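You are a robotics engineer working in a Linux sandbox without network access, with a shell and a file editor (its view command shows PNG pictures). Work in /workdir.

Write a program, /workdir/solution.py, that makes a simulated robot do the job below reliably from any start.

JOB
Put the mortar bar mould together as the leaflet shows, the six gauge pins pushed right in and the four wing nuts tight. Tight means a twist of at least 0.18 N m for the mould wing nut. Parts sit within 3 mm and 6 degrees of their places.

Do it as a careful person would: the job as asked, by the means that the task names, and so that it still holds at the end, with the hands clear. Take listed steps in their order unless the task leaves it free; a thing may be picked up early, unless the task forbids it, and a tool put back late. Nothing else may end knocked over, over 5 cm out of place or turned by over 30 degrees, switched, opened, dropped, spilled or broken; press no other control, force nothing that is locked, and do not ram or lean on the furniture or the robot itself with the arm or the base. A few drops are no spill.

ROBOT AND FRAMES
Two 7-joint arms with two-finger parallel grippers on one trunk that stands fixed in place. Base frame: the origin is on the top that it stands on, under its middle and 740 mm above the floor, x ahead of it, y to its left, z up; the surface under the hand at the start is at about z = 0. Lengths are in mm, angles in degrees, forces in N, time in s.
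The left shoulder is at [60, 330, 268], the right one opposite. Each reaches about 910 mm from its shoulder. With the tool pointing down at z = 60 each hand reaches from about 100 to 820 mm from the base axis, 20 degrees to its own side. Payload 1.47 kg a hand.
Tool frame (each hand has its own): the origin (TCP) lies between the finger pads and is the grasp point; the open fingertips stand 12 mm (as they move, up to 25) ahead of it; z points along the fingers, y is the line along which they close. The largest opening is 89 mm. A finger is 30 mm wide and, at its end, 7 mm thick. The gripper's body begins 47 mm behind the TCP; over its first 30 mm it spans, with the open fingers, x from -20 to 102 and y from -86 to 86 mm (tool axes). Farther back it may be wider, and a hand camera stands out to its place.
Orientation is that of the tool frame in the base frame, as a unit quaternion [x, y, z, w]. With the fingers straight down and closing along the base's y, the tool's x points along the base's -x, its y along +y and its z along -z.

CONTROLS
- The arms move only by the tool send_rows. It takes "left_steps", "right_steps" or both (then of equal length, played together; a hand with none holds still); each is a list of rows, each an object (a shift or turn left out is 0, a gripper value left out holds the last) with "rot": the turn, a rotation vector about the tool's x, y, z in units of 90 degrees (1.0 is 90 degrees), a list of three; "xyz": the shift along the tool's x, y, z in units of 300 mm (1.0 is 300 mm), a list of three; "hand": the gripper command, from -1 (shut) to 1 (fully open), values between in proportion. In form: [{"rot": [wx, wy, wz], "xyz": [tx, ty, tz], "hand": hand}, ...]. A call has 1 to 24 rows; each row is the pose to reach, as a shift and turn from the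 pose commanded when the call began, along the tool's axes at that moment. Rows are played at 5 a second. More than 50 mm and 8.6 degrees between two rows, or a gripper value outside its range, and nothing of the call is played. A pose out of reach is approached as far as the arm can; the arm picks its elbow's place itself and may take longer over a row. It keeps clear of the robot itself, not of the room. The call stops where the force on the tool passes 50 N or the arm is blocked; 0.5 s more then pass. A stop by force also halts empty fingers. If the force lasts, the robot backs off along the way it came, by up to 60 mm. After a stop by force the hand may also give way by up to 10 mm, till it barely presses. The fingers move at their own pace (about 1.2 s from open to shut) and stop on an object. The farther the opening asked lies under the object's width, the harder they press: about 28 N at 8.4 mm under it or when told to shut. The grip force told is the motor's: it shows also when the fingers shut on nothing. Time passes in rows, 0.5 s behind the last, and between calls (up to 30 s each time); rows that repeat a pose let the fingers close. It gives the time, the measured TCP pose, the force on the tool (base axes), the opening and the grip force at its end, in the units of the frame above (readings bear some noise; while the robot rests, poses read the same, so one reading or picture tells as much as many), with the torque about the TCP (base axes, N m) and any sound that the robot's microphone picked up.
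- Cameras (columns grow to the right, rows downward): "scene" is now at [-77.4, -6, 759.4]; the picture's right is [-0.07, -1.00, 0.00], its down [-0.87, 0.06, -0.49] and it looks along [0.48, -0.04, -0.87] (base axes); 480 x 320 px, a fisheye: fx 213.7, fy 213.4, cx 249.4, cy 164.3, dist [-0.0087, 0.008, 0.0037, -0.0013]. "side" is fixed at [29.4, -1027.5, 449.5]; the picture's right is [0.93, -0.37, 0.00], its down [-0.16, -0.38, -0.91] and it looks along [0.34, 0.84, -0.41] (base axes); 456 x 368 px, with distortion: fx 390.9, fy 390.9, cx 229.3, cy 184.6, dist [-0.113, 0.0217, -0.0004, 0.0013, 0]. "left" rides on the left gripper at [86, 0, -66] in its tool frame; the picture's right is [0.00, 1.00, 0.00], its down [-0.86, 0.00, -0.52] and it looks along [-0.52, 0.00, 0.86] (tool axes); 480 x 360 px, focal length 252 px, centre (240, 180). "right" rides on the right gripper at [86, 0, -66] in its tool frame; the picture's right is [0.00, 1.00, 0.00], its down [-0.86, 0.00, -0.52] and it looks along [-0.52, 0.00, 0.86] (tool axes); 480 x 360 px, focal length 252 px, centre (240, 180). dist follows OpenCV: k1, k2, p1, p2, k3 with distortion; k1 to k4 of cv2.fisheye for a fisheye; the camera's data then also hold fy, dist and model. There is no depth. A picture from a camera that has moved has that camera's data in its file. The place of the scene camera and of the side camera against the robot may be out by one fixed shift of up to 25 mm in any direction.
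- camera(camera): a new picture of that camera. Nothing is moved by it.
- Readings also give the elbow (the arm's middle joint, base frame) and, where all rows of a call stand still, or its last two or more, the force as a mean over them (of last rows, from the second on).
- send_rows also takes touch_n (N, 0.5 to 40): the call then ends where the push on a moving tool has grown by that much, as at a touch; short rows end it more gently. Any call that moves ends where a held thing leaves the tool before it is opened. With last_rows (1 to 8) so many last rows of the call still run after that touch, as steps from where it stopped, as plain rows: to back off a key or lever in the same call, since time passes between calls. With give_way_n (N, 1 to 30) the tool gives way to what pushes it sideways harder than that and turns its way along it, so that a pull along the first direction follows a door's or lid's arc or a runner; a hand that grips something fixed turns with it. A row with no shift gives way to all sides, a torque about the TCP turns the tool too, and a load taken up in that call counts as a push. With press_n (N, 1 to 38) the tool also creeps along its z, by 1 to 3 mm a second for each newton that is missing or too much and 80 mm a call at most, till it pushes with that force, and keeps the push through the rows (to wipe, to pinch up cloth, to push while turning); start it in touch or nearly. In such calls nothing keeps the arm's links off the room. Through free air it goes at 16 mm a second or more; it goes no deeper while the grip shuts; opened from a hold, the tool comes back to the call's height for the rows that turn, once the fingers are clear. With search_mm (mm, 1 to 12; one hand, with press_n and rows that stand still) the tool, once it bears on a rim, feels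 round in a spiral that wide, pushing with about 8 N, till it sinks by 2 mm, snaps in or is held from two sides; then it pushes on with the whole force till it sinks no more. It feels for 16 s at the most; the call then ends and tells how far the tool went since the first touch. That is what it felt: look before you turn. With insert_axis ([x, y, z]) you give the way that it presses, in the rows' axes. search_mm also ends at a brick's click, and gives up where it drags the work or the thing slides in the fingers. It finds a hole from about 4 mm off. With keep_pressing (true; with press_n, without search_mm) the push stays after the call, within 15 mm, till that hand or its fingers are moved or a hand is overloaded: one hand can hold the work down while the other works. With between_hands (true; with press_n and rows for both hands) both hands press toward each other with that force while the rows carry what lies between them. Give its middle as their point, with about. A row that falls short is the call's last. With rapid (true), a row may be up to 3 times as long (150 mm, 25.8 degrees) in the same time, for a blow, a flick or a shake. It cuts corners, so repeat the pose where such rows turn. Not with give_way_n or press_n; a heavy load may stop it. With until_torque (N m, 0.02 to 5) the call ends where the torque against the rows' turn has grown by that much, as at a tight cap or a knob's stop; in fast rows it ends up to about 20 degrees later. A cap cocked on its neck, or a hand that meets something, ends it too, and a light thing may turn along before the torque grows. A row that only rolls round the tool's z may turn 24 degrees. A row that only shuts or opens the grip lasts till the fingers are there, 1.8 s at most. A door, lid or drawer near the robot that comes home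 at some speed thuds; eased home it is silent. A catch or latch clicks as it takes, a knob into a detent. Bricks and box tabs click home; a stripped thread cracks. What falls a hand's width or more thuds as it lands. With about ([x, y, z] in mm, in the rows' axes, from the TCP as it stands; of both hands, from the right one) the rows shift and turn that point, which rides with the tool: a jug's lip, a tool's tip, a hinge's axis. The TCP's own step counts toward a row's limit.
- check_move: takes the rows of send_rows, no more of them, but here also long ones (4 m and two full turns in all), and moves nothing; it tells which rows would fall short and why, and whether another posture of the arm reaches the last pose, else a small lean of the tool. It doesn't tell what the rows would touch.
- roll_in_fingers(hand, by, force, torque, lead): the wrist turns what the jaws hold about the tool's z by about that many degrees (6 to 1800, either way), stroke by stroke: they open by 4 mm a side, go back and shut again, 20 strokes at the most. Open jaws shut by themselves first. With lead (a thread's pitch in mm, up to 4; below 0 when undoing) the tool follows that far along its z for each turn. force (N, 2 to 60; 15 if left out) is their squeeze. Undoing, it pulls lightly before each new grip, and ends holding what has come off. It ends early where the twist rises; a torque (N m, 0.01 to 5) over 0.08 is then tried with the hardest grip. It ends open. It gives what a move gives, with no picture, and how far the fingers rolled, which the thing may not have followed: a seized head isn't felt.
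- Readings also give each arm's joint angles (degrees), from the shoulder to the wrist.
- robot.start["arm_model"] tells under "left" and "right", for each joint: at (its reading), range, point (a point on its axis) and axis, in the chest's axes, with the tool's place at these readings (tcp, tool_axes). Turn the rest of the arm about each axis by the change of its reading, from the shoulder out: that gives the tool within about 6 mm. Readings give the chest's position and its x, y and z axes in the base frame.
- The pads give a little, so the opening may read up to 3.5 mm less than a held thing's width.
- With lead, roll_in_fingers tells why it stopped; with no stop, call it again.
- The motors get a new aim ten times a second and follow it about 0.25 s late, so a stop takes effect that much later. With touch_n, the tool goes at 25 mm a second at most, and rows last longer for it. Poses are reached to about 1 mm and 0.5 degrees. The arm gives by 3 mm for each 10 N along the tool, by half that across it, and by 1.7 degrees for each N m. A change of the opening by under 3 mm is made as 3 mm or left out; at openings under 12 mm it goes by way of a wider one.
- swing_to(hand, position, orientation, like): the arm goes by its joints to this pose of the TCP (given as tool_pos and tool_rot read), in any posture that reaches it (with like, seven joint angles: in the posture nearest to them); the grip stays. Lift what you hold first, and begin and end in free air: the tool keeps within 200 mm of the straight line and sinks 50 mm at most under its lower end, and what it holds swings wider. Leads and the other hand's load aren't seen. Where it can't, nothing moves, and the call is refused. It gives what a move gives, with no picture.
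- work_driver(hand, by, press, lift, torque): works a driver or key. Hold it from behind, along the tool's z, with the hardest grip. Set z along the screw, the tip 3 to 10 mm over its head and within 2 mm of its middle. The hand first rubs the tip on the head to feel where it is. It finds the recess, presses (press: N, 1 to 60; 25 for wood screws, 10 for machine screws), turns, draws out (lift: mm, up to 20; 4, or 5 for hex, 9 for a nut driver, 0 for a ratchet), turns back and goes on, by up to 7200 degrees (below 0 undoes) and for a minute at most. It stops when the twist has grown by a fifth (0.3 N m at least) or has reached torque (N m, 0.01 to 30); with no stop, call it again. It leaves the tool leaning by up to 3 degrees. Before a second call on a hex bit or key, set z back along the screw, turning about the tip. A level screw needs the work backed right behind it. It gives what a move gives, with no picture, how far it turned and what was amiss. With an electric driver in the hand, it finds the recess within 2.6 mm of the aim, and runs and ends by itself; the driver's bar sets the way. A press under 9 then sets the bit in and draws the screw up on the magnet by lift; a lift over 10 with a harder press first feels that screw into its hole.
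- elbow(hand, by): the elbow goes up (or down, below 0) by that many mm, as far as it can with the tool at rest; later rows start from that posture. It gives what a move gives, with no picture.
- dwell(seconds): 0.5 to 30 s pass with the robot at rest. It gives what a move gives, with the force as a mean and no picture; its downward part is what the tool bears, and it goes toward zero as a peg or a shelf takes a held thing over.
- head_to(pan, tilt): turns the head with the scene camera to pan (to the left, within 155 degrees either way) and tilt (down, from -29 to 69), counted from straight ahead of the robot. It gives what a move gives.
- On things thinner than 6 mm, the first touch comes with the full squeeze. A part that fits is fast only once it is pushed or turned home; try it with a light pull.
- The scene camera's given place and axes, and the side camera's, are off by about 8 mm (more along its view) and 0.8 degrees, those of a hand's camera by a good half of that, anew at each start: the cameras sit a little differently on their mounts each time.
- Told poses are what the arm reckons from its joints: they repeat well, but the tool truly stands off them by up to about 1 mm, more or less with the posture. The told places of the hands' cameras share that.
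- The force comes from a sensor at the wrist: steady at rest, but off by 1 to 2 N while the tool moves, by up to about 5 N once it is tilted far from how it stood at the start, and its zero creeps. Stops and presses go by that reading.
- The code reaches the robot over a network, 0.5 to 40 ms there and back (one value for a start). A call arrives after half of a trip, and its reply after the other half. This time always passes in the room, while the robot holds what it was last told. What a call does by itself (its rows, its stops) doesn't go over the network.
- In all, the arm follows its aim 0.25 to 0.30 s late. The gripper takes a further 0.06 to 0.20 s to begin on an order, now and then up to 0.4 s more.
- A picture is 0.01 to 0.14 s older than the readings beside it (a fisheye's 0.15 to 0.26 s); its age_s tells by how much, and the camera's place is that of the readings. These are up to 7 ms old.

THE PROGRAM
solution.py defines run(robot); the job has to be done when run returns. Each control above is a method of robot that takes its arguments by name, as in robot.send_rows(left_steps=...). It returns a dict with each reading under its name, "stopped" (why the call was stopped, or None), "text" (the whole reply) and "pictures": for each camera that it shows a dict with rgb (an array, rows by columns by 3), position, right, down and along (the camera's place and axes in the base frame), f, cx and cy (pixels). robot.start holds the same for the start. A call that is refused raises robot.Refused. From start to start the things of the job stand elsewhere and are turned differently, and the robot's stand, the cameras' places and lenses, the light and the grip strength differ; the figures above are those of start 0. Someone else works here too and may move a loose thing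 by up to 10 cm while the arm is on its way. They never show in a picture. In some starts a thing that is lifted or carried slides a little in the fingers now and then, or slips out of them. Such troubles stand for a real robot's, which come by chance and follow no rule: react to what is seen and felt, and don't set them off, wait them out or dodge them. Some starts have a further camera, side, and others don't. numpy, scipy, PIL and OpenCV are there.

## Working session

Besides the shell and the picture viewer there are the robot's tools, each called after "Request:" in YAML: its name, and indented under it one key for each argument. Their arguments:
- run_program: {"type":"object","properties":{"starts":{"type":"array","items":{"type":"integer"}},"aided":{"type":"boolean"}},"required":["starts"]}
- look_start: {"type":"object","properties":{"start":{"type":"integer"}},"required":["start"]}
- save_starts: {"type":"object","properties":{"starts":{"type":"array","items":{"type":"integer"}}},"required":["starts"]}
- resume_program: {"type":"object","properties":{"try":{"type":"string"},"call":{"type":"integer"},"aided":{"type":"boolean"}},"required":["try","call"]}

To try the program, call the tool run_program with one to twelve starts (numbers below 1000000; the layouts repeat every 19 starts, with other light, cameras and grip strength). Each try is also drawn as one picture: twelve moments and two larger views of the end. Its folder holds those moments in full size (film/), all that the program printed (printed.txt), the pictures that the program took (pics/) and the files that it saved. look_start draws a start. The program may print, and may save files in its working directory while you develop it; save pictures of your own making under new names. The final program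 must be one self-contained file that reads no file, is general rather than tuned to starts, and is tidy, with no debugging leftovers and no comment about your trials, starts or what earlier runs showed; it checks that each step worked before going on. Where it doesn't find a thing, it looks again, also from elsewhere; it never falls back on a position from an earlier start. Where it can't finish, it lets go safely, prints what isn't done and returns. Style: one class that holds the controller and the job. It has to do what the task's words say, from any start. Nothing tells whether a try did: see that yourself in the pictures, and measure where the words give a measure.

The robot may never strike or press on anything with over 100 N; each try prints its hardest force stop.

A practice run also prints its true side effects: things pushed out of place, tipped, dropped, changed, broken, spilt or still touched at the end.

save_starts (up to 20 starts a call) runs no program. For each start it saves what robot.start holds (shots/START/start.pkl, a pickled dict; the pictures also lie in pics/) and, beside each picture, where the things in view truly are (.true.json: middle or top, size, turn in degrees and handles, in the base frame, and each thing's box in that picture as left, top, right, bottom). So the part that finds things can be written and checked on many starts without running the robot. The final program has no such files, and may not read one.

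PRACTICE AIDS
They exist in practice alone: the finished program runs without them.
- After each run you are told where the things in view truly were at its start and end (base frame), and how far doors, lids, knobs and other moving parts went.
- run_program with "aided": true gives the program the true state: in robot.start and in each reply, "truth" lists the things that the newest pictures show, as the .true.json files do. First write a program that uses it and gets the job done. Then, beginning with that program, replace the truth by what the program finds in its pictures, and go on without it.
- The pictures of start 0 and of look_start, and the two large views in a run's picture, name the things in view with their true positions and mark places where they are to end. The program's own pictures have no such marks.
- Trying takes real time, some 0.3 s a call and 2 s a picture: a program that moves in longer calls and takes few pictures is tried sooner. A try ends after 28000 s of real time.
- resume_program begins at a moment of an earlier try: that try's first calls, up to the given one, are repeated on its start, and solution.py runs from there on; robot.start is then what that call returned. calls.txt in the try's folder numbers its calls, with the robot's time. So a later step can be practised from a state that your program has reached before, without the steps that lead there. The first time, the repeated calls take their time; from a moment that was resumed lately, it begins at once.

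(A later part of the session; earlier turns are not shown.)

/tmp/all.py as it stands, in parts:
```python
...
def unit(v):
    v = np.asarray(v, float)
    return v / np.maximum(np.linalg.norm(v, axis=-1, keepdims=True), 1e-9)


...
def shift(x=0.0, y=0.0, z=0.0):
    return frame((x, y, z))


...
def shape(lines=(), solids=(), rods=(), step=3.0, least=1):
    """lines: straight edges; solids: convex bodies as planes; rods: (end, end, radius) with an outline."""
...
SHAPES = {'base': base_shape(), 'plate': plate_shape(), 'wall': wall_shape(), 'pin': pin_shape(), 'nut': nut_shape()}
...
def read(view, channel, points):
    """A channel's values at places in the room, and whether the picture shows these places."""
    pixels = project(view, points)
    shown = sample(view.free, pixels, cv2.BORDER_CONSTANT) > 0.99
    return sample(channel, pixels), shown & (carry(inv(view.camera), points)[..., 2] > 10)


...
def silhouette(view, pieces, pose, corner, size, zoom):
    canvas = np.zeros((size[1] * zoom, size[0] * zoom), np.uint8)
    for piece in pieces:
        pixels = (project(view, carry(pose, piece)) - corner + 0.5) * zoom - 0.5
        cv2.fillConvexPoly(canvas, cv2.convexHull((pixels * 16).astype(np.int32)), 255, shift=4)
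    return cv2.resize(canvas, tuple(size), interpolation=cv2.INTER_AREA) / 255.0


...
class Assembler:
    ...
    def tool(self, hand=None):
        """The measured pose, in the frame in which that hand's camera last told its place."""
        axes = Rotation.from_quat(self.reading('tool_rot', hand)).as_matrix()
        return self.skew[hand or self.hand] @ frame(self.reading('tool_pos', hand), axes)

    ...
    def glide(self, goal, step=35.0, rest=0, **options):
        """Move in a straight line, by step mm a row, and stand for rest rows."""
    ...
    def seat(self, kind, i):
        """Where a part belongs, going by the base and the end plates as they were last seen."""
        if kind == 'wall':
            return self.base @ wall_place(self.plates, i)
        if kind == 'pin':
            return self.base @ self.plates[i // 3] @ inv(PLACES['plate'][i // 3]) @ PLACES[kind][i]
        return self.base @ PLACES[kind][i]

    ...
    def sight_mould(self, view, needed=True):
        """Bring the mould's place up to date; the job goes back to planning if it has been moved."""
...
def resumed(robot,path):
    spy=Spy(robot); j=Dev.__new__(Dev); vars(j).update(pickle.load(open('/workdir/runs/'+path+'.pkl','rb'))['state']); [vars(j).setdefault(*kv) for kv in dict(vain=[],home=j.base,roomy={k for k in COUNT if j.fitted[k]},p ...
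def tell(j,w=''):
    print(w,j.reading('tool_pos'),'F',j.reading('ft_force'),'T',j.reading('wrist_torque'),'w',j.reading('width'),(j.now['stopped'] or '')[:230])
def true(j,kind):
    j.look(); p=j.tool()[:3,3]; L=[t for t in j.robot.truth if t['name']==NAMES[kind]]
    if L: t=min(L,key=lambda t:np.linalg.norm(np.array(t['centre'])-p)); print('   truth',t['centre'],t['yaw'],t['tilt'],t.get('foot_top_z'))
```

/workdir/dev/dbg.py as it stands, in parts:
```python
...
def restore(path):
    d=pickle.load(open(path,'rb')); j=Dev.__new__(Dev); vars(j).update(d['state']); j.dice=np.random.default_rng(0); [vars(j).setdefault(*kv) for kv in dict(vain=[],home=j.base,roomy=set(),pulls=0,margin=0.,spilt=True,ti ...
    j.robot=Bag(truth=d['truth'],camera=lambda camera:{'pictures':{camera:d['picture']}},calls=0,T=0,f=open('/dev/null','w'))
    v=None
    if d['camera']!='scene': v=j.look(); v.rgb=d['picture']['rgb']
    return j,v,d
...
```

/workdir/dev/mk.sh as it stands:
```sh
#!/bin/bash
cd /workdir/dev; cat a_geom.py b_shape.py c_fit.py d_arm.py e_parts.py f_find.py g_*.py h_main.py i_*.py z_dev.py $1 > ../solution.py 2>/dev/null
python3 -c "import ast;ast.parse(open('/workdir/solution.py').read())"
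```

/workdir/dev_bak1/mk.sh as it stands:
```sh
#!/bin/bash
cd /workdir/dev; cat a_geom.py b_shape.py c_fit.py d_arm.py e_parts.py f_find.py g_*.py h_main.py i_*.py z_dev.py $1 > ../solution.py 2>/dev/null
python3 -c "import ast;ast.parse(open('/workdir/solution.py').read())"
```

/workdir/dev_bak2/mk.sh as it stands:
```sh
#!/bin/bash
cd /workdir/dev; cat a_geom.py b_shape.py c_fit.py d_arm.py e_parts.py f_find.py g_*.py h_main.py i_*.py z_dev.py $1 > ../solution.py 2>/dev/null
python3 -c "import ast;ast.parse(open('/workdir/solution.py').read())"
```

View /workdir/pics/s.png

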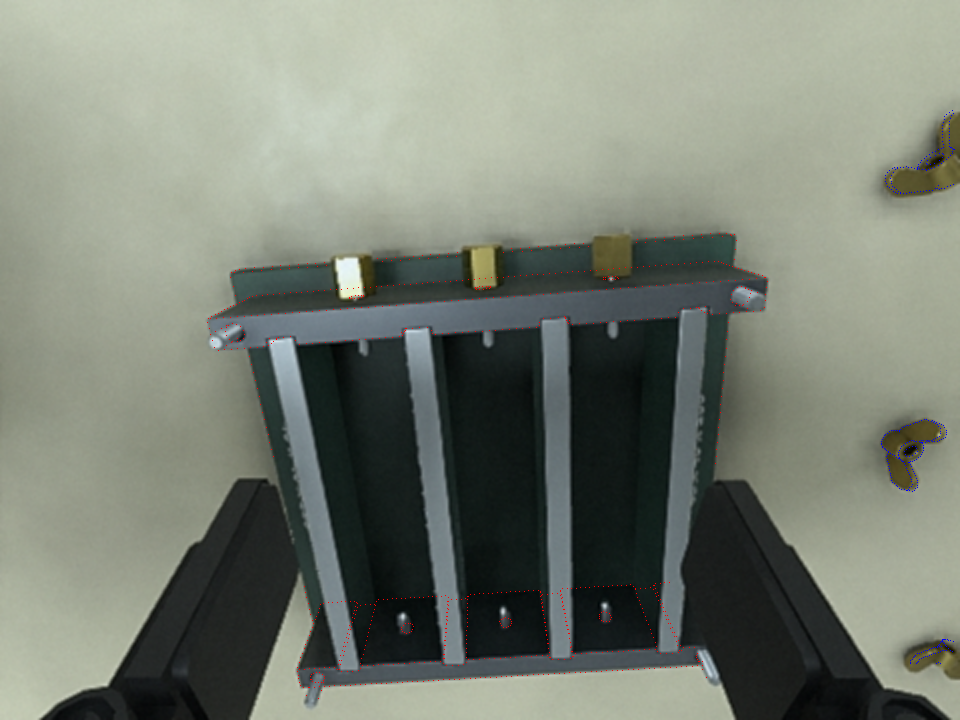

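```bash
cd /workdir/dev; cat f_find.py
```

```text
# ---------------------------------------------------------------- finding things in pictures

def make_view(picture, correction=np.eye(4), offset=np.eye(4)):
    axes = np.column_stack([picture['right'], picture['down'], picture['along']])
    told = offset @ frame(picture['position'], Rotation.from_matrix(axes).as_matrix())
    image = cv2.GaussianBlur(picture['rgb'].astype(np.float32), (0, 0), 0.6)
    logs = np.log(image + 8)
    return Bag(image=image, told=told, camera=told @ correction, tool=told @ inv(CAMERA_MOUNT),
               f=np.array([picture['f'], picture.get('fy', picture['f'])]), dist=picture.get('dist'),
               centre=np.array([picture['cx'], picture['cy']]) - 0.5, free=np.ones(image.shape[:2], np.float32),
               warm=logs[..., 0] - logs[..., 2], green=logs[..., 1] - logs[..., 0], light=logs.mean(axis=2))


def cover(view, corners, mask=None, value=0.0):
    """Paint over the outline of a convex body, given by its corners."""
    local = carry(inv(view.camera), corners)
    front, behind = local[local[:, 2] >= 10], local[local[:, 2] < 10]
    cuts = [a + (b - a) * (a[2] - 10) / (a[2] - b[2]) for a in front for b in behind]
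    if len(front):
        pixels = project(view, np.vstack([front] + cuts), np.eye(4))
        hull = cv2.convexHull(np.clip(pixels * 8, -3e5, 3e5).astype(np.int32))
        cv2.fillConvexPoly(view.free if mask is None else mask, hull, value, shift=3)


def cover_spheres(view, spheres):
    cube = box_corners((-1, 1, -1, 1, -1, 1))
    ball = np.vstack([cube * 0.62, np.eye(3) * 1.07, np.eye(3) * -1.07])
    for sphere in spheres:
        if carry(inv(view.camera), sphere[:3])[2] > 0.3 * sphere[3]:
            cover(view, sphere[:3] + ball * sphere[3])


def plane_grid(x_range, y_range, step, z=0.0):
    x, y = np.meshgrid(np.arange(*x_range, step), np.arange(*y_range, step), indexing='ij')
    return np.dstack([x, y, np.full(x.shape, z)]).astype(float)


def read(view, channel, points):
    """A channel's values at places in the room, and whether the picture shows these places."""
    pixels = project(view, points)
    shown = sample(view.free, pixels, cv2.BORDER_CONSTANT) > 0.99
    return sample(channel, pixels), shown & (carry(inv(view.camera), points)[..., 2] > 10)


def edge_evidence(view, pixels, along, blur=1.0):
    """0 to 1: whether the picture has an edge of that direction at these pixels."""
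    cache = vars(view).setdefault('tensors', {})
    if blur not in cache:
        gx, gy = (cv2.Scharr(view.image, cv2.CV_32F, i, 1 - i) / 32 for i in (1, 0))
        tensor = np.dstack([(gx * gx).mean(axis=2), (gx * gy).mean(axis=2), (gy * gy).mean(axis=2)])
        cache[blur] = cv2.GaussianBlur(tensor, (0, 0), blur)
    j = sample(cache[blur], pixels)
    u, v = along[..., 0], along[..., 1]
    across = np.sqrt(np.maximum(j[..., 0] * v * v - 2 * j[..., 1] * u * v + j[..., 2] * u * u, 0))
    lengthwise = np.sqrt(np.maximum(j[..., 0] * u * u + 2 * j[..., 1] * u * v + j[..., 2] * v * v, 0))
    strength = np.maximum(across - 1.3 * lengthwise - 0.5, 0)
    return strength / (strength + 3)


def edge_scores(view, points, tangents, locals_, blur):
    """The edge evidence of the same samples under many frames, as seen from the camera."""
    turned = np.swapaxes(locals_[:, :3, :3], 1, 2)
    placed = points @ turned + locals_[:, None, :3, 3]
    pixels = project(view, placed, np.eye(4))
    along = unit(project(view, placed + tangents @ turned, np.eye(4)) - pixels)
    return edge_evidence(view, pixels, along, blur), pixels


def spot_base(view, around=None):
    """The green base, roughly: a frame that may be out by a quarter turn."""
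    step = 4.0
    grid = plane_grid((-100, 900), (-700, 700), step, BASE_TOP)
    (green, shown), (light, _) = (read(view, channel, grid) for channel in (view.green, view.light))
    shown &= light > np.log(20)
    near = shown & (np.linalg.norm(grid - ((330, 0, 0) if around is None else around), axis=2) < 400)
    if near.sum() < 500:
        return None
    is_green = shown & (green > np.percentile(green[near], 25) + 0.2)
    is_green = ndimage.binary_opening(ndimage.binary_closing(is_green, iterations=4), iterations=6)
    labels, count = ndimage.label(is_green)
    patches = [grid[labels == i + 1] for i in range(count)]
    patches = [p for p in patches if 0.3 < len(p) * step ** 2 / (204 * 216) < 1.4]
    if not patches:
        return None
    origin = np.zeros(3) if around is None else around
    patch = max(patches, key=lambda p: min(len(p) * step ** 2, 43000) - 20 * np.linalg.norm(p.mean(axis=0) - origin))
    (x, y), _, yaw = cv2.minAreaRect(patch[:, :2].astype(np.float32))
    return flat(x, y, yaw)


def leaflet_match(views, poses):
    """How well the leaflet's light sheet and dark figures show at each of the poses (-1 to 1)."""
    up, side = np.meshgrid(np.arange(8, 300, 14.0), np.arange(-203, 210, 14.0), indexing='ij')
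    dark = (np.abs(side + 128) < 50) & (np.abs(up - 62) < 52)
    for y, x, wide, high in ((24, 62, 75, 46), (150, 185, 50, 28), (48, 188, 30, 18), (-55, 190, 38, 24)):
        dark |= np.abs(side - y) / wide + np.abs(up - x) / high < 1
    places = carry_all(poses @ LEAFLET_FACE, np.column_stack([up.ravel(), side.ravel(), np.zeros(up.size)]))
    total = 0
    for view in views:
        blur = 6 * view.f[0] / np.linalg.norm(places.mean(axis=(0, 1)) - view.camera[:3, 3])
        value, shown = read(view, cv2.GaussianBlur(np.exp(view.light), (0, 0), blur), places)
        count = np.maximum(shown.sum(axis=1, keepdims=True), 1)
        a, b = ((c - (c * shown).sum(axis=1, keepdims=True) / count) * shown for c in (value, -1.0 * dark.ravel()))
        total += (a * b).sum(1) / np.sqrt(((a * a).sum(1) + 1) * ((b * b).sum(1) + 15))
    return total / len(views)


def settle_leaflet(views, pose):
    for size in (16, 12, 8, 4, 2):
        poses = np.array([pose @ flat(size * i, size * j, size * k / 4)
                          for i, j, k in itertools.product((-1, 0, 1), repeat=3)])
        match = leaflet_match(views, poses)
        pose = poses[match.argmax()]
    return Bag(pose=pose, match=float(match.max()))


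def spot_leaflet(views, base):
    """The leaflet's foot, with x pointing away from its reader; it stands somewhere behind the base."""
    leads = []
    for yaw in np.arange(-120, 121, 7.5):
        poses = np.array([flat(*base[:2, 3], yaw) @ shift(x, y)
                          for x in range(130, 440, 24) for y in range(-240, 241, 24)])
        match = leaflet_match(views[-1:], poses)
        leads.append((match.max(), poses[match.argmax()]))
    leads.sort(key=lambda lead: -lead[0])
    return max((settle_leaflet(views, pose) for _, pose in leads[:5]), key=lambda found: found.match)


def guess_camera(views):
    """The hand camera's shift on its mount, roughly, from the fingers' outline at several openings."""
    offsets = np.array(list(itertools.product(np.arange(-18, 19, 1.5), np.arange(-18, 19, 1.5), range(-15, 16, 3))))
    locals_ = np.repeat(inv(CAMERA_MOUNT)[None], len(offsets), axis=0)
    locals_[:, :3, 3] -= offsets
    total = 0
    for view in views:
        body = finger_shape(view.width)
        evidence, pixels = edge_scores(view, body.points[::3], body.tangents[::3], locals_, 1.8)
        pads = [(x, s * (view.width / 2 + 3), fingertip(view.width) - z) for s in (1, -1)
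                for x, z in ((15, 5), (15, 15), (0, 4), (-11, 5), (-11, 20))]
        light = sample(view.light, project(view, carry_all(locals_, pads), np.eye(4)))
        total += evidence.mean(axis=1) - 0.3 * light.mean(axis=1)
    return shift(*offsets[total.argmax()])


def fit_level(view, body, pose, pivot, blockers, spread, reaches, lean=np.eye(4)):
    """Fit a thing that rests on something level: shift, turn, a little height, and maybe a roll about its own z."""
    blockers = [planes @ view.camera for planes in blockers]

    def place(x):
        return shift(*pivot) @ flat(*x[:4]) @ shift(*-pivot) @ pose

    result = fit(lambda x: [(view, body, inv(view.camera) @ place(x) @ lean @ turn(z=sum(x[4:])), blockers, False)],
                 spread, reaches)
    result.pose, result.lean = place(result.x), lean @ turn(z=sum(result.x[4:]))
    return result


def fit_flat(view, kind, pose, blockers, spread, reaches, leans=(*NUT_ROLLS, NUT_NOD)):
    """The pose found is a level one; a lying nut may lean from it till one wing or both touch the bench."""
    leans, spread = (leans, spread + (3,)) if is_lying(kind, pose) else ([np.eye(4)], spread)
    fits = [fit_level(view, SHAPES[kind], pose, middle(kind, pose), blockers, spread, reaches, lean) for lean in leans]
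    result = max(fits, key=lambda found: found.score)
    result.kind = kind
    return result


def bar_merit(view, kind, pose, blockers, least_ends=2):
    """0 to 1: how well a bar's ends, its other edges and its colour show where they should."""
    local = inv(view.camera) @ pose
    edges = seen_edges(view, SHAPES[kind], local, [planes @ view.camera for planes in blockers])
    found, contrast = find_edges(view, edges, 2)
    good = (np.abs(found) < 0.9) * np.clip((contrast - 1.5) / 4, 0, 1)
    length = HALF[kind][0]
    x, z = edges.points[:, 0], edges.points[:, 2]
    ends = [good[at_end].mean() for at_end in (x > length - 0.5, x < 0.5 - length) if at_end.sum() >= 3]
    line = carry(pose, [(v, -1.5 * (kind == 'plate'), BAR_HEIGHT) for v in np.linspace(-0.8, 0.8, 17) * length])
    warm, shown = read(view, view.warm, line)
    if shown.mean() < 0.5 or len(ends) < least_ends or (z > 39).sum() < 40:
        return 0.0
    grey = np.mean(np.clip((view.bench_warm - warm[shown]) / 0.15, 0, 1))
    return float(grey * (good.mean() + min(ends, default=good.mean())) / 2)


def groove_side(view, pose):
    """Above 0 if a plate's grooves are on its +y side, below 0 if on the other."""
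    contrast = []
    for side in (1, -1):
        grooves = [(x + d, side * 4.7, BAR_HEIGHT) for x in GROOVES for d in (-2.5, 2.5)]
        lands = [(x + 4.2 * d, side * 4.7, BAR_HEIGHT) for x in GROOVES for d in (-2.5, 2.5)]
        (a, shown), (b, also) = (read(view, view.image, carry(pose, p)) for p in (grooves, lands))
        both = shown & also
        contrast.append(np.linalg.norm((a - b)[both].mean(axis=0)) if both.any() else 0.0)
    return (contrast[0] - contrast[1]) / (sum(contrast) + 6)


def find_bars(view, blockers, around=None):
    """Upright walls and end plates: every long straight edge is tried as a bar's top edge."""
    grey = np.clip(np.exp(view.light) - 8 + 60 * (view.warm - view.bench_warm), 0, 255)
    detector = cv2.createLineSegmentDetector(cv2.LSD_REFINE_STD, 0.8, 0.6, 1.2)
    channels = (grey, view.image[..., 2], np.clip(150 + 300 * (view.warm - view.bench_warm), 0, 255))
    segments = [detector.detect(c.astype(np.uint8))[0] for c in channels]
    segments = np.vstack([np.zeros((0, 1, 4))] + [s for s in segments if s is not None]).reshape(-1, 2, 2)
    segments = segments[sample(view.open, segments.mean(axis=1)) > 0.5]
    guesses = []
    for a, b in on_plane(view, segments, BAR_HEIGHT):
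        span = np.linalg.norm(b - a)
        if not 30 < span < 230 or (around is not None and np.linalg.norm((a + b)[:2] / 2 - around[:2]) > 230):
            continue
        line = flat(*(a + b)[:2] / 2, np.degrees(np.arctan2(b[1] - a[1], b[0] - a[0])))
        for (kind, (length, half)), side in itertools.product(HALF.items(), (1, -1)):
            slack = max(length - span / 2, 0) + 6
            poses = np.array([line @ shift(x, side * half) for x in np.arange(-slack, slack, 3.0)])
            guesses.append((kind,) + rate_bars(view, kind, poses))
    tried, bars = [], []
    for kind, merit, pose in sorted(guesses, key=lambda g: -g[1])[:60]:
        if merit < 0.2 or any(k == kind and gap(p, pose) < 5 for k, p in tried) or len(tried) > 20:
            continue
        tried.append((kind, pose))
        bar = fit_flat(view, kind, pose, blockers, spread=(4, 4, 3, 0.3), reaches=(3, 2, 1.5))
        if kind == 'plate':
            pose = bar.pose @ turn(z=180 * (groove_side(view, bar.pose) < 0))
            bar = fit_flat(view, kind, pose, blockers, spread=(2, 2, 1, 0.3), reaches=(2, 1.5))
        bar.merit, bar.whole, bar.floor = bar_merit(view, kind, bar.pose, blockers), 1.0, 0.0
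        bars.append(bar)
    kept = []
    for bar in sorted(bars, key=lambda b: -b.merit):
        overlaps = any(np.all(np.abs(carry(inv(k.pose), bar.pose[:3, 3])[:2]) < (120, 30)) for k in kept)
        if bar.merit > 0.4 and not overlaps:
            kept.append(bar)
    return kept


def rate_bars(view, kind, poses):
    """The best of some guesses at a bar, by the edges and the greyness of its top and by its foot."""
    length, half = HALF[kind]
    xs = np.linspace(-0.95, 0.95, 12) * length
    near = np.sign(carry(inv(poses[0]), view.camera[:3, 3])[1]) * half
    sides = [(x, y, z) for y, z in ((half, BAR_HEIGHT), (-half, BAR_HEIGHT), (near, 0)) for x in xs]
    ends = [(s * length, y * half, BAR_HEIGHT) for s in (1, -1) for y in (-0.4, 0, 0.4)]
    tangents = np.array([(1, 0, 0)] * len(sides) + [(0, 1, 0)] * len(ends), float)
    evidence, _ = edge_scores(view, np.array(sides + ends), tangents, inv(view.camera) @ poses, 1.0)
    top = np.array([(x, -0.2 * half, BAR_HEIGHT) for x in xs]) @ np.swapaxes(poses[:, :3, :3], 1, 2)
    pixels = project(view, top + poses[:, None, :3, 3])
    grey = np.clip((view.bench_warm - sample(view.warm, pixels)) / 0.15, 0, 1)
    grey *= sample(view.open, pixels, cv2.BORDER_CONSTANT)
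    merit = grey.mean(axis=1) * (0.65 * evidence[:, :len(sides)].mean(1) + 0.35 * evidence[:, len(sides):].mean(1))
    return float(merit.max()), poses[merit.argmax()]


def silhouette(view, pieces, pose, corner, size, zoom):
    canvas = np.zeros((size[1] * zoom, size[0] * zoom), np.uint8)
    for piece in pieces:
        pixels = (project(view, carry(pose, piece)) - corner + 0.5) * zoom - 0.5
        cv2.fillConvexPoly(canvas, cv2.convexHull((pixels * 16).astype(np.int32)), 255, shift=4)
    return cv2.resize(canvas, tuple(size), interpolation=cv2.INTER_AREA) / 255.0


def brass_map(view):
    """0 to 1: much warmer than the bench, or glaring pale yellow next to such a spot."""
    brass = np.clip((view.warm - view.bench_warm - 0.14) / 0.24, 0, 1)
    around = cv2.medianBlur(np.clip(view.light * 45, 0, 255).astype(np.uint8), 41) / 45
    around = np.maximum(around, view.bench_light - 0.1)
    glare = np.clip((view.light - around - 0.07) / 0.08, 0, 1) * np.clip((view.warm / view.bench_warm - 0.5) * 3, 0, 1)
    return np.maximum(brass, glare * ndimage.binary_dilation(brass > 0.5, iterations=7))


def shows_brass(view, kind, pose):
    """Whether a pin or nut on the mould has the colour of brass for a good part."""
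    drawn = silhouette(view, SHAPES[kind].brass, pose, (0, 0), view.free.shape[::-1], 1) * view.free > 0.5
    return drawn.sum() > 10 and np.mean(view.warm[drawn] > 0.5) > 0.2


def brass_match(view, kind, pose, brass, corner):
    """How well a pin or nut at pose explains a patch of the brass map, and the shift (px) that would help."""
    size, body = brass.shape[::-1], SHAPES[kind]
    window = np.s_[corner[1]:corner[1] + size[1], corner[0]:corner[0] + size[0]]
    drawn = silhouette(view, body.brass, pose, corner, size, 3) * view.floor[window]
    merit = np.minimum(drawn, brass).sum() / max(np.maximum(drawn, brass).sum(), 1)
    if kind == 'pin':
        shaft = carry(pose, [(x, y, 0.5) for x in (8, 12, 16, 20) for y in (-1, 1)])
        warm, shown = read(view, view.warm, shaft)
        shown &= ~hidden(shaft, view.camera[:3, 3], placed_solids(body, pose)[:1])
        grey = np.clip((view.bench_warm - warm[shown]) / 0.15, 0, 1)
        merit += 0.3 * (grey.sum() + 0.5) / (len(grey) + 1) - 0.17
    if drawn.sum() < 3:
        return 0.0, np.zeros(2)
    return merit, (np.array(ndimage.center_of_mass(brass)) - ndimage.center_of_mass(drawn))[::-1]


BRASS_RESTS = [('pin', shift(x=8) @ PIN_LYING, 360, np.eye(4)), ('nut', np.eye(4), 180, np.eye(4))]
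BRASS_RESTS += [('nut', NUT_LYING, 360, lean) for lean in (np.eye(4), turn(z=-13), turn(z=13), NUT_NOD)]


def match_brass(view, patch, corner, pixel, floor, rests, blockers):
    """The pin or nut, in one of the ways it may rest on a floor, that best explains a patch of the brass map."""
    spot, options = on_plane(view, pixel, floor + 8), []
    for kind, rest, yaws, lean in rests:
        rated, body = [], load_spheres(kind, lean)
        for yaw in range(0, yaws, 15):
            pose = flat(spot[0], spot[1], yaw, floor) @ rest
            aside = brass_match(view, kind, pose @ lean, patch, corner)[1]
            pose = shift(*(on_plane(view, pixel + aside, floor + 8) - spot)) @ pose
            merit = brass_match(view, kind, pose @ lean, patch, corner)[0]
            merit -= 0.3 * (clearance(carry(pose, body[:, :3]), body[:, 3], blockers) < -5)
            rated.append(Bag(kind=kind, pose=pose, lean=lean, merit=merit))
        options += sorted(rated, key=lambda option: -option.merit)[:2]
    lead, things = max(option.merit for option in options), []
    for option in [option for option in options if option.merit > lead - 0.12]:
        thing = fit_flat(view, option.kind, option.pose, blockers, (2, 2, 10, 0.3), (2.5, 2, 1.5), [option.lean])
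        thing.merit = brass_match(view, thing.kind, thing.pose @ thing.lean, patch, corner)[0]
        thing.merit += 0.2 * (thing.score - 0.7)
        things.append(thing)
    return max(things, key=lambda thing: thing.merit)


def find_brass(view, base, blockers, around=None, fallen=None):
    """Pins and nuts on the bench; one of a kind that has fallen may also lie on the base, or half hidden."""
    brass = brass_map(view) * view.floor
    labels, _ = ndimage.label(ndimage.binary_dilation(brass > 0.5, iterations=2))
    things = []
    for i, box in enumerate(ndimage.find_objects(labels)):
        pixel = np.array(ndimage.center_of_mass(brass[box] * (labels[box] == i + 1)))[::-1]
        pixel += (box[1].start, box[0].start)
        floor = BASE_TOP * np.all(np.abs(carry(inv(base), on_plane(view, pixel, BASE_TOP + 8))[:2]) < (100, 106))
        spot = on_plane(view, pixel, floor + 8)
        scale = view.f[0] / carry(inv(view.camera), spot)[2]
        area = (brass[box] * (labels[box] == i + 1)).sum() / scale ** 2
        if not 70 < area < 900 or scale < 0.4 or (around is not None and np.linalg.norm((spot - around)[:2]) > 150):
            continue
        if floor and (fallen is None or unit(view.camera[:3, 3] - spot)[2] < 0.89):
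            continue
        low = np.maximum(pixel - 34 * scale, 0).astype(int)
        window = np.s_[low[1]:int(pixel[1] + 34 * scale), low[0]:int(pixel[0] + 34 * scale)]
        own = labels[window] == i + 1
        patch = np.maximum(brass[window] * own, ndimage.binary_fill_holes(own & (brass[window] > 0.5)) * 0.9)
        rests = BRASS_RESTS + [('nut', NUT_UPTURNED, 180, np.eye(4))] * (fallen == 'nut')
        thing = match_brass(view, patch, low, pixel, floor, [way for way in rests if way[0] == fallen or not floor],
                            blockers)
        whole = np.all(view.floor[window][ndimage.binary_dilation(own)] > 0.5) and \
            min(box[0].start, box[1].start, brass.shape[0] - box[0].stop, brass.shape[1] - box[1].stop) > 0
        thing.whole, thing.floor = 1.0 if whole else 0.7 * (thing.kind == fallen), floor
        if thing.merit > 0.4 and (thing.score > 0.5 or whole and not floor):
            things.append(thing)
    return things
```

```bash
cd /workdir/dev; cat h_main.py
```

```text
# ---------------------------------------------------------------- the controller and the job

HANDS = ('left', 'right')
WIDE = 88.0
TRAVEL_FLOOR = 72.0
REST = np.array([90.0, 2, -84, 37, 0, 132, 0])


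class Mishap(Exception):
    """A step went wrong; the job looks again and tries once more."""


class Assembler:
    def __init__(self, robot):
        self.robot, self.now, self.hand = robot, robot.start, HANDS[0]
        chest = frame(self.now['chest position'], np.array(self.now['chest axes']).T)
        self.arms = {hand: arm_from(robot.start['arm_model'][hand], chest) for hand in HANDS}
        self.offsets = {hand: np.eye(4) for hand in HANDS}
        self.skew = dict(self.offsets)
        self.aims = {hand: self.tool(hand) for hand in HANDS}
        self.mounts = {hand: np.eye(4) for hand in HANDS}
        self.loads = {hand: None for hand in HANDS}
        self.tints = {hand: (0.3, 5.0) for hand in HANDS}
        self.failed = {hand: [] for hand in HANDS}
        self.base = self.home = self.leaflet = None
        self.base_lost, self.roomy, self.pulls, self.margin = False, set(), 0, 0.0
        self.loose, self.leads, self.vain, self.spilt = [], [], [], False
        self.fitted = {kind: set() for kind in COUNT}
        self.plates, self.tight, self.inspected = list(PLACES['plate']), set(), set()
        self.dice = np.random.default_rng(0)

    # ------------------------------------------------------------ readings and plain moves

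    @property
    def aim(self):
        """The pose that the working hand was last told to take."""
        return self.aims[self.hand]

    @property
    def load(self):
        return self.loads[self.hand]

    def reading(self, name, hand=None):
        return np.array(self.now[f'{hand or self.hand}_{name}'], float)

    def tool(self, hand=None):
        """The measured pose, in the frame in which that hand's camera last told its place."""
        axes = Rotation.from_quat(self.reading('tool_rot', hand)).as_matrix()
        return self.skew[hand or self.hand] @ frame(self.reading('tool_pos', hand), axes)

    def play(self, poses, width=None, **options):
        """Send rows to the working hand; tells why they were stopped, if they were."""
        steps = [inv(self.aim) @ pose for pose in poses]
        rows = [{'xyz': (step[:3, 3] / 300).tolist(), 'rot': (rotvec(step) / 90).tolist()} for step in steps]
        if width is not None:
            rows[0]['hand'] = float(np.clip(width / 44.5 - 1, -1, 1))
        self.now = self.robot.send_rows(**{f'{self.hand}_steps': rows}, **options)
        stopped = self.now['stopped'] or ('out of reach' if 'out of reach' in self.now['text'] else None)
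        self.aims[self.hand] = self.tool() if stopped else poses[-1]
        if stopped == 'out of reach':
            self.failed[self.hand].append(self.reading('joint angles'))
        self.check_load()
        return stopped

    def is_holding(self):
        return self.reading('width') > 2 and self.reading('grip_force') > 4

    def check_load(self):
        if self.load and (not self.is_holding() or 'left the tool' in (self.now['stopped'] or '')):
            kind, self.loads[self.hand] = self.load.kind, None
            self.lose(self.tool())
            raise Mishap(f'the {kind} slipped out of the fingers')

    def lose(self, pose):
        """Note that a part has fallen from there."""
        self.leads.append(pose[:3, 3] * (1, 1, 0))
        self.spilt = True

    def glide(self, goal, step=35.0, rest=0, **options):
        """Move in a straight line, by step mm a row, and stand for rest rows."""
        count = int(max(gap(self.aim, goal) / step, swing_angle(self.aim, goal) / 8)) + 1
        poses = [blend(self.aim, goal, (i + 1) / count) for i in range(count)] + [goal] * rest
        for i in range(0, len(poses), 24):
            stopped = self.play(poses[i:i + 24], **options)
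            if stopped:
                return stopped
        return None

    def jaws(self, width):
        if width == 0 or abs(width - self.reading('width')) > 3:
            self.play([self.aim], width)
        return float(self.reading('width'))

    # ------------------------------------------------------------ obstacles

    def room(self):
        solids = grown(POLE, 4)
        if self.leaflet is not None:
            leaflet = prism_solid(LEAFLET_SIDE, -214, 214, turn(x=90))
            solids += [planes @ inv(self.leaflet) for planes in grown([leaflet], 4) + WALLS]
        return grown(solids + PEDESTALS, self.margin)

    def mould(self, without=None):
        """Solids for the base and what is on it, but for one (kind, place)."""
        solids = [box_solid((-102, 102, -108, 108, 0, BASE_TOP), self.base)]
        for i, (x, y) in enumerate(STUDS):
            reach, top = (18, 74 if i in self.tight else 80) if i in self.fitted['nut'] else (3, STUD_TOP)
            if without != ('nut', i) and (without is None or without[0] != 'plate'):
                solids.append(box_solid((x - reach, x + reach, y - reach, y + reach, MOULD_TOP * (reach > 3), top), self.base))
        for kind in ('plate', 'wall', 'pin'):
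            solids += [box_solid(BOXES[kind], self.base @ PLACES[kind][i])
                       for i in self.fitted[kind] if without != (kind, i)]
        return solids

    def clutter(self, without=None):
        return [box_solid(BOXES[part.kind], part.pose) for part in self.loose if part is not without]

    @staticmethod
    def bulk(width, load=None):
        spheres = hand_spheres(width)
        return spheres if load is None else np.vstack([spheres, load_spheres(load.kind, load.grip)])

    def arm_spheres(self, hand, joints=None):
        """The whole arm with its load, as it stands or at other joint angles."""
        arm, spheres = self.arms[hand], self.bulk(self.reading('width', hand), self.loads[hand])
        joints = (self.reading('joint angles', hand) if joints is None else joints)[None]
        middles = np.vstack([link_spheres(arm, joints)[0], carry(tool_frames(arm, joints)[0], spheres[:, :3])])
        return np.column_stack([middles, np.concatenate([arm.radii, spheres[:, 3]])])

    def arm_room(self, hand, joints, spheres, solids, other):
        """How far the arm's links keep from the solids, and all of it from itself and from the other arm."""
        arm = self.arms[hand]
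        links, tool = link_spheres(arm, joints), carry_all(tool_frames(arm, joints), spheres[:, :3])
        upper, stout = arm.link <= 2, spheres[:, 3] >= 5
        everything = np.concatenate([links, tool[:, stout]], axis=1)
        radii = np.concatenate([arm.radii, spheres[stout, 3]])
        return np.min([clearance(links[:, 2:], arm.radii[2:], solids + [BENCH_TOP]) - 8,
                       sphere_gap(tool, spheres[:, 3], links[:, upper], arm.radii[upper]) - 12,
                       sphere_gap(everything, radii, other[:, :3], other[:, 3]) - 38], axis=0)

    def setbacks(self, hand, joints):
        """How often a move to about these postures has failed."""
        return sum((np.abs(joints - failed)[:, :6].max(axis=1) < 12 for failed in self.failed[hand]), np.zeros(len(joints)))

    # ------------------------------------------------------------ planning

    def stations(self, hand, chains, spheres, solids):
        """For chains of tool poses, each passed in straight lines: a cost, and the joints at its first pose."""
        chains = np.asarray(chains)
        if len(chains) > 200:
            parts = [self.stations(hand, chains[i:i + 200], spheres, solids) for i in range(0, len(chains), 200)]
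            return tuple(np.concatenate(results) for results in zip(*parts))
        costs, starts = np.full(len(chains), np.inf), np.zeros((len(chains), 7))
        arm, room = self.arms[hand], self.room()
        other = self.arm_spheres(HANDS[hand == 'left'], REST)
        middles = carry_all(chains, spheres[:, :3])
        space = clearance(middles, spheres[:, 3], solids + room + [BEHIND]).min(axis=1)
        good = (space > 0.5) & ((middles[..., 2] - spheres[:, 3]).min(axis=(1, 2)) > -1)
        good &= clearance(middles[:, 0], spheres[:, 3], room) > 5
        good &= np.linalg.norm(carry_all(chains[:, -1], [(0, 0, -247)])[:, 0] - arm.points[0], axis=1) < 730
        good = np.flatnonzero(good)
        if len(good) == 0:
            return costs, starts
        joints, real = postures(arm, chains[good, -1])
        owner, joints = np.repeat(good, real.shape[1])[real.ravel()], joints[real]
        cost = np.maximum(10 - space[owner], 0) / 8
        for i in reversed(range(chains.shape[1])):
            joints, real = solve(arm, chains[owner, i], joints, 1 if i == chains.shape[1] - 1 else 5)
            cost = cost + np.where(real, strain(arm, joints), np.inf) / chains.shape[1]
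            owner, joints, cost = (a[np.isfinite(cost)] for a in (owner, joints, cost))
            if len(owner) == 0:
                return costs, starts
            left = self.arm_room(hand, joints, spheres, solids + room, other)
            cost = cost + np.where(left > 5, np.maximum(45 - left, 0) / 30, np.inf) / chains.shape[1]
            cost = cost + 3 * self.setbacks(hand, joints)
        for k in np.argsort(-cost):
            costs[owner[k]], starts[owner[k]] = cost[k], joints[k]
        return costs, starts

    def route(self, goal):
        """Postures from here to the goal, such that the joints can go evenly from each to the next."""
        arm, start = self.arms[self.hand], self.reading('joint angles')
        spheres = self.bulk(self.reading('width'), self.load)
        solids = self.room() + grown([BENCH_TOP], TRAVEL_FLOOR)
        other = self.arm_spheres(HANDS[self.hand == 'left'])

        def space(joints):
            tool = clearance(carry_all(tool_frames(arm, joints), spheres[:, :3]), spheres[:, 3], solids + [BEHIND])
            return np.minimum(tool, self.arm_room(self.hand, joints, spheres, solids, other))

        def clear(a, b):
            shares = np.linspace(0, 1, int(np.abs((b - a) * (1, 1, 1, 1, 0.6, 0.6, 0.3)).max() / 2.5) + 3)
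            joints = a + np.outer(shares, b - a)
            left = space(joints)
            away = np.abs(joints[:, None, :6] - (start[:6], goal[:6])).max(axis=2)
            shunned = self.setbacks(self.hand, joints[away.min(axis=1) > 25]).any()
            return not shunned and bool(np.all(left > np.minimum((ends - 3 + away).min(axis=1), 20)))

        ends = space(np.array([start, goal]))
        if clear(start, goal):
            return [goal]
        trees = [[[start]], [[goal]]]
        for attempt in range(8):
            vias = start + self.dice.uniform(-0.1, 1.1, (400, 7)) * (goal - start)
            vias[::4], vias[1::4] = start, goal
            vias[:, :6] += self.dice.normal(size=(400, 6)) * self.dice.uniform(3, 30 + 5 * attempt, (400, 1))
            vias = vias[np.isfinite(strain(arm, vias))]
            vias = sorted(vias[space(vias) > 25], key=lambda v: np.linalg.norm(v - start) + np.linalg.norm(v - goal))
            for via in vias[::1 + attempt % 3][:60]:
                ways = []
                for tree in trees:
                    near = sorted(tree[1:], key=lambda way: np.linalg.norm(way[-1] - via))
                    ways.append(next((way for way in tree[:1] + near[:2] if clear(way[-1], via)), None))
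                    if ways[-1] is not None:
                        tree.append(ways[-1] + [via])
                if ways[0] is not None and ways[1] is not None:
                    return ways[0][1:] + [via] + ways[1][::-1]
        raise Mishap('no free way for the arm')

    def travel(self, joints, pose=None):
        """Swing the working arm to a posture, in stretches over which the tool keeps near a straight line."""
        arm = self.arms[self.hand]
        pending = self.route(joints)
        while pending:
            start, goal = self.reading('joint angles'), pending[0]
            path = tool_frames(arm, start + np.outer(np.linspace(0, 1, 15), goal - start))[:, :3, 3]
            bow = np.linalg.norm(path - np.linspace(path[0], path[-1], 15), axis=1).max()
            if bow > 110 or path[:, 2].min() < min(path[0, 2], path[-1, 2]) - 30:
                pending.insert(0, (start + goal) / 2)
                continue
            target = tool_frames(arm, goal[None])[0] if pose is None or len(pending) > 1 else pose
            told = inv(self.offsets[self.hand]) @ target
            try:
                self.now = self.robot.swing_to(hand=self.hand, position=told[:3, 3].tolist(), like=goal.tolist(),
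                                               orientation=Rotation.from_matrix(told[:3, :3]).as_quat().tolist())
            except self.robot.Refused as refusal:
                if np.abs(goal - start).max() > 20:
                    pending.insert(0, (start + goal) / 2)
                    continue
                self.failed[self.hand] += [goal, joints]
                raise Mishap(f'swing refused: {refusal}') from None
            self.skew[self.hand] = self.offsets[self.hand]
            self.aims[self.hand] = self.tool() if self.now['stopped'] else target
            self.check_load()
            if self.now['stopped']:
                self.failed[self.hand] += [self.reading('joint angles'), joints]
                raise Mishap(f'swing {self.now["stopped"]}')
            pending.pop(0)

    def park(self):
        joints = self.reading('joint angles')
        if np.abs(joints - REST)[:6].max() > 12:
            self.travel(np.append(REST[:6], np.clip(joints[6], -90, 90)))

    def use(self, hand):
        if hand != self.hand:
            self.park()
            self.hand = hand

    def effort(self, hand, joints):
        """A cost for getting that hand to these postures."""
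        return np.abs(joints - self.reading('joint angles', hand)).max(axis=-1) / 300 + 0.5 * (hand != self.hand)

    # ------------------------------------------------------------ looking

    def look(self):
        """A picture from the working hand, with the robot masked out."""
        picture = self.robot.camera(camera=self.hand)['pictures'][self.hand]
        view = make_view(picture, self.mounts[self.hand], self.offsets[self.hand])
        view.width = float(self.reading('width'))
        drift = view.tool @ inv(self.tool())
        self.skew[self.hand], self.aims[self.hand] = drift @ self.skew[self.hand], view.tool
        self.mask(view)
        return view

    def mask(self, view):
        view.free[:] = 1
        for box in finger_boxes(view.width):
            cover(view, carry(view.tool, box_corners(np.add(box, (-1, 1) * 3))))
        cover_spheres(view, self.arm_spheres(HANDS[self.hand == 'left']) + (0, 0, 0, 10))
        cover_spheres(view, self.arm_spheres(self.hand)[:6] + (0, 0, 0, 10))
        for corners in STAND:
            cover(view, corners)
        if self.load:
            cover(view, carry(view.tool @ self.load.grip, box_corners(np.add(BOXES[self.load.kind], (-0.8, 0.8) * 3))))

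    def mask_bench(self, view):
        """Mark where the picture shows the bench or the base (floor) and the bench alone (open); take its colour."""
        view.floor = np.zeros_like(view.free)
        cover(view, np.vstack([lift(BENCH, z, self.leaflet) for z in (0, 30)]), view.floor, 1.0)
        cover(view, np.vstack([lift(LEAFLET_SIDE, z, self.leaflet @ turn(x=90)) for z in (-216, 216)]), view.floor)
        for kind, places in self.fitted.items():
            for i in places:
                box = (-21, 21, -21, 21, 0, 30) if kind == 'nut' else np.add(BOXES[kind], (-2, 2) * 3)
                cover(view, carry(self.base @ PLACES[kind][i], box_corners(box)), view.floor)
        view.floor *= view.free
        view.open = view.floor.copy()
        cover(view, carry(self.base, box_corners((-103, 103, -109, 109, 0, BASE_TOP))), view.open)
        if view.open.sum() > 2000:
            self.tints[self.hand] = [float(np.median(channel[view.open > 0.5])) for channel in (view.warm, view.light)]
        view.bench_warm, view.bench_light = self.tints[self.hand]

    def viewpoints(self, hand, targets, distances, pitches, yaws=range(0, 360, 30)):
        """Tool poses that have a target in the upper middle of the picture, with their costs and joints."""
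        poses = np.array([shift(*target) @ turn(z=yaw) @ DOWN @ turn(y=pitch - 22) @ shift(z=-distance)
                          @ turn(y=22) @ shift(*-CAMERA_MOUNT[:3, 3]) for target, distance, pitch, yaw
                          in itertools.product(targets, distances, pitches, yaws)])
        spheres = self.bulk(WIDE, self.loads[hand])
        costs, joints = self.stations(hand, poses[:, None], spheres, grown([BENCH_TOP], TRAVEL_FLOOR + 15))
        return poses, costs, joints

    def look_at(self, target, distances, pitches, liking=lambda pose: 0.0, hands=HANDS, width=WIDE):
        options = []
        for hand in [self.hand] if self.load else hands:
            poses, costs, joints = self.viewpoints(hand, [target], distances, pitches)
            costs = costs + 2 * self.effort(hand, joints) + [liking(pose) for pose in poses]
            k = costs.argmin()
            options.append(Bag(hand=hand, pose=poses[k], joints=joints[k], cost=costs[k]))
        best = min(options, key=lambda option: option.cost)
        if not np.isfinite(best.cost):
            raise Mishap('no place to look from')
        self.use(best.hand)
        if self.load is None:
            self.jaws(width)
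        self.travel(best.joints, best.pose)
        self.play([self.aim])
        return self.look()

    def head_view(self, pan, tilt):
        self.now = self.robot.head_to(pan=float(pan), tilt=float(tilt))
        self.now = self.robot.dwell(seconds=0.5)
        view = make_view(self.robot.camera(camera='scene')['pictures']['scene'])
        for hand in HANDS:
            cover_spheres(view, self.arm_spheres(hand) + (0, 0, 0, 10))
        return view

    def get_bearings(self):
        """With both arms raised, find the base and the leaflet with the head camera."""
        for hand in HANDS:
            self.hand = hand
            self.travel(np.where((1, 0, 1, 0, 0, 0, 1), self.reading('joint angles'), REST))
            self.park()
        for pan in (0, 45, -45, 90, -90):
            first = self.head_view(pan, 60)
            base = spot_base(first)
            if base is None:
                continue
            second = self.head_view(np.degrees(np.arctan2(base[1, 3], base[0, 3] + 77)), 52)
            leaflet = spot_leaflet([first, second], base)
            if leaflet.match > 0.35:
                self.base, self.leaflet = base, leaflet.pose
                return
        raise Mishap('the base and the leaflet are not to be seen')

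    def calibrate(self):
        """From the fingers and three views of the bare base: how the camera sits, and how high the arm truly is."""
        views = []
        for width in (WIDE, 50, 16):
            turns = [heading(view.tool) for view in views]
            views.append(self.look_at(self.base[:3, 3], (290, 340), (12, 28), lambda pose: sum(
                4 * max(0.0, 1 - abs(wrap(heading(pose) - other)) / 110) for other in turns), [self.hand], width))
        rough = guess_camera(views)
        fingers = [finger_shape(view.width) for view in views]

        def own(mount):
            return [(view, body, inv(CAMERA_MOUNT @ mount), [], True) for view, body in zip(views, fingers)]

        rough = rough @ nudge(fit(lambda x: own(rough @ nudge(x)), (3, 3, 3, 0.5, 0.5, 0.5), (4, 3, 2, 1.5)).x)
        for view in views:
            view.camera = view.told @ rough
            self.mask(view)
        fits = [found for found in map(self.find_base, views) if found]
        if not fits:
            raise Mishap('the hand camera does not find the base')
        base = max(fits, key=lambda found: found.evidence).pose

        def layout(x):
            mount = rough @ nudge(x[:6])
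            return own(mount) + [(view, SHAPES['base'], inv(view.told @ mount) @ base @ flat(*x[6:]), [], False)
                                 for view in views]

        result = fit(layout, (2, 2, 2, 0.6, 0.6, 0.6, 4, 4, 2, 2), (7, 5, 3, 2, 1.5, 1.5))
        if result.score < 0.55:
            raise Mishap('the hand camera could not be calibrated')
        base = base @ flat(*result.x[6:])
        self.mounts[self.hand], self.offsets[self.hand] = rough @ nudge(result.x[:6]), shift(z=-base[2, 3])
        self.base = self.home = self.offsets[self.hand] @ base

    def find_base(self, view):
        """Find the bare base anywhere in a picture that shows most of it."""
        rough = spot_base(view, self.base[:3, 3])
        if rough is None:
            return None
        fits = []
        for quarter in range(4):
            pose = rough @ turn(z=90 * quarter)
            if abs(wrap(heading(pose) - heading(self.base))) <= 90:
                fits.append(fit_level(view, SHAPES['base'], pose, pose[:3, 3], [], (10, 10, 5, 0.5), (9, 6, 4, 3, 2, 1.5)))
        best = max(fits, key=lambda found: found.score)
        return best if best.score > 0.5 else None

    def read_leaflet(self):
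        """Pin the leaflet down with the hand camera: parts may lie close to its foot."""
        ahead = self.leaflet[:3, 0]
        view = self.look_at(carry(self.leaflet, (30, 0, 50)), (340, 400), (30, 45),
                            lambda pose: 3 * (1 - unit(pose[:2, 0]) @ ahead[:2]))
        rough = settle_leaflet([view], self.leaflet)
        sheet = fit_level(view, LEAFLET_SHEET, rough.pose, rough.pose[:3, 3], [], (8, 8, 3, 0.5), (8, 5, 3, 2))
        if rough.match > 0.3:
            self.leaflet = sheet.pose if sheet.score > 0.4 else rough.pose
        return rough, sheet

    def take_stock(self, view, around=None):
        """Bring the list of loose parts up to date with a picture."""
        self.mask_bench(view)
        blockers = self.mould()
        bars = find_bars(view, blockers, around)
        blockers = blockers + [box_solid(BOXES[bar.kind], bar.pose) for bar in bars]
        fallen = ('pin' if self.vacant('pin') else 'nut') if self.spilt else None
        brass = find_brass(view, self.base, blockers, around, fallen)
        for part in filter(self.on_bench, bars + brass):
            part.spot, part.misses = middle(part.kind, part.pose), 0
            part.trust = part.merit * part.whole * min(1.0, 300 / np.linalg.norm(part.spot - view.camera[:3, 3])) ** 0.5
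            rivals = [old for old in self.loose if overlap(old, part)]
            if all(part.trust > 0.9 * old.trust for old in rivals) and part.trust > 0.35:
                self.loose = [old for old in self.loose if all(old is not rival for rival in rivals)] + [part]

    def look_down(self, spot):
        """Take stock from steeply above a spot, from where the mould hides the least of it."""
        ring, solids = spot + lift(ngon(14, 12), 2), grown(self.mould()[1:], 2)
        view = self.look_at(spot, (230, 270), (0, 11, 22, 33, 44), lambda pose: self.dice.uniform(0, 0.5) + 8 * np.mean(
            hidden(ring, (pose @ CAMERA_MOUNT)[:3, 3], solids)))
        self.sight_mould(view, needed=False)
        self.take_stock(view, spot)

    def on_bench(self, part, margin=0.0):
        spot = carry(inv(self.leaflet), middle(part.kind, part.pose))[:2]
        return bool(np.all((spot > BENCH[0] + margin) & (spot < BENCH[2] - margin)))

    def missing(self, kind):
        """How many parts of a kind are unaccounted for."""
        return COUNT[kind] - len(self.fitted[kind]) - sum(part.kind == kind for part in self.loose)

    def search(self, enough, limit=14):
        """Look over the bench, each time where the least has been seen, till enough() parts are known."""
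        cells = carry(self.leaflet, plane_grid((-590, 190), (-620, 630), 20.0).reshape(-1, 3))
        under = np.all(np.abs(carry(inv(self.base), cells)[:, :2]) < 110, axis=1)
        behind = np.all(np.abs(carry(inv(self.leaflet), cells)[:, :2] - (100, 0)) < (100, 210), axis=1)
        interest = sum(np.exp(-0.5 * (np.linalg.norm((cells - spot)[:, :2], axis=1) / reach) ** 2) / reach ** 2
                       for spot, reach in [(self.base[:3, 3], 330)] + [(lead, 90) for lead in self.leads])
        interest *= ~under * ~behind
        if self.spilt and not enough():
            self.look_down(self.base[:3, 3] + (*self.dice.normal(0, 20, 2), BASE_TOP))
        self.leads = []
        targets = carry(self.leaflet, plane_grid((-520, 100), (-525, 530), 150.0).reshape(-1, 3))
        options = []
        for hand in HANDS:
            poses, costs, joints = self.viewpoints(hand, targets, (340,), (18, 36), range(0, 360, 60))
            for i in np.flatnonzero(costs < 3):
                options.append(Bag(hand=hand, pose=poses[i], cost=costs[i], joints=joints[i],
                                   sight=self.sight(poses[i] @ CAMERA_MOUNT, cells)))
        for _ in range(limit):
            if enough() or not options:
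                return
            best = max(options, key=lambda o: interest @ o.sight / (4 + o.cost + 2 * self.effort(o.hand, o.joints)))
            options = [option for option in options if option is not best]
            try:
                self.use(best.hand)
                self.jaws(WIDE)
                self.travel(best.joints, best.pose)
            except Mishap:
                continue
            view = self.look()
            self.take_stock(view)
            interest = interest * np.where(best.sight & (read(view, view.open, cells)[0] > 0.5), 0.2, 1.0)

    def sight(self, camera, points):
        """Which points a hand camera would show well."""
        x, y, z = carry(inv(camera), points).T
        good = (np.abs(x) < 0.8 * z) & (y > -0.55 * z) & (y < 0.25 * z)
        good &= np.linalg.norm(points[:, :2] - camera[:2, 3], axis=1) < 0.9 * camera[2, 3]
        good[good] = ~hidden(points[good], camera[:3, 3], self.room() + self.mould()[:1], margin=10)
        return good
```

```bash
cd /workdir/dev; cat > /tmp/t.py <<'E'
exec(open('/workdir/dev/dbg.py').read())
j,v,d=restore('/workdir/runs/041_start11/v108.pkl')
j.sight_mould(v)
for i in (3,4,5):
    pose=j.seat('pin',i)
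    drawn = silhouette(v, SHAPES['pin'].brass, pose, (0, 0), v.free.shape[::-1], 1) * v.free > 0.5
    print(i,drawn.sum(),np.mean(v.warm[drawn]>.5),np.percentile(v.warm[drawn],[10,50,90]),np.percentile(np.exp(v.light[drawn])-8,[10,50,90]))
E
python3 /tmp/t.py; sed -n 50,60p ../runs/041_start10/calls.txt | cut -c1-150
cat > /tmp/rr.py <<'E'
def run(robot):
    j=resumed(robot,'041_start10/v014')
    j.aims[j.hand]=j.tool()
    way=unit(np.array([23.,-31,0]))
    for k in range(14):
        s=j.glide(shift(*way*1.5)@j.aim,step=1.6,rest=2)
        tell(j,k)
        if s: break
    true(j,'plate'); print([t for t in j.robot.truth if 'base' in t['name']])
E
./mk.sh /tmp/rr.py
```

```text
3 511 0.5557729941291585 [0.14 0.54 0.59] [47.8  71.78 87.  ]
4 515 0.3864077669902913 [0.12 0.46 0.6 ] [ 32.95  97.79 136.7 ]
5 508 0.19291338582677164 [-0.04  0.14  0.78] [ 40.91 132.77 236.21]
50 74.7 s camera
51 106.3 s send_rows
52 110.2 s swing_to
53 110.2 s camera
54 112.1 s send_rows
55 113.6 s send_rows
56 115.2 s send_rows
57 116.9 s send_rows
58 118.1 s send_rows
59 120.0 s send_rows
60 121.7 s send_rows
```

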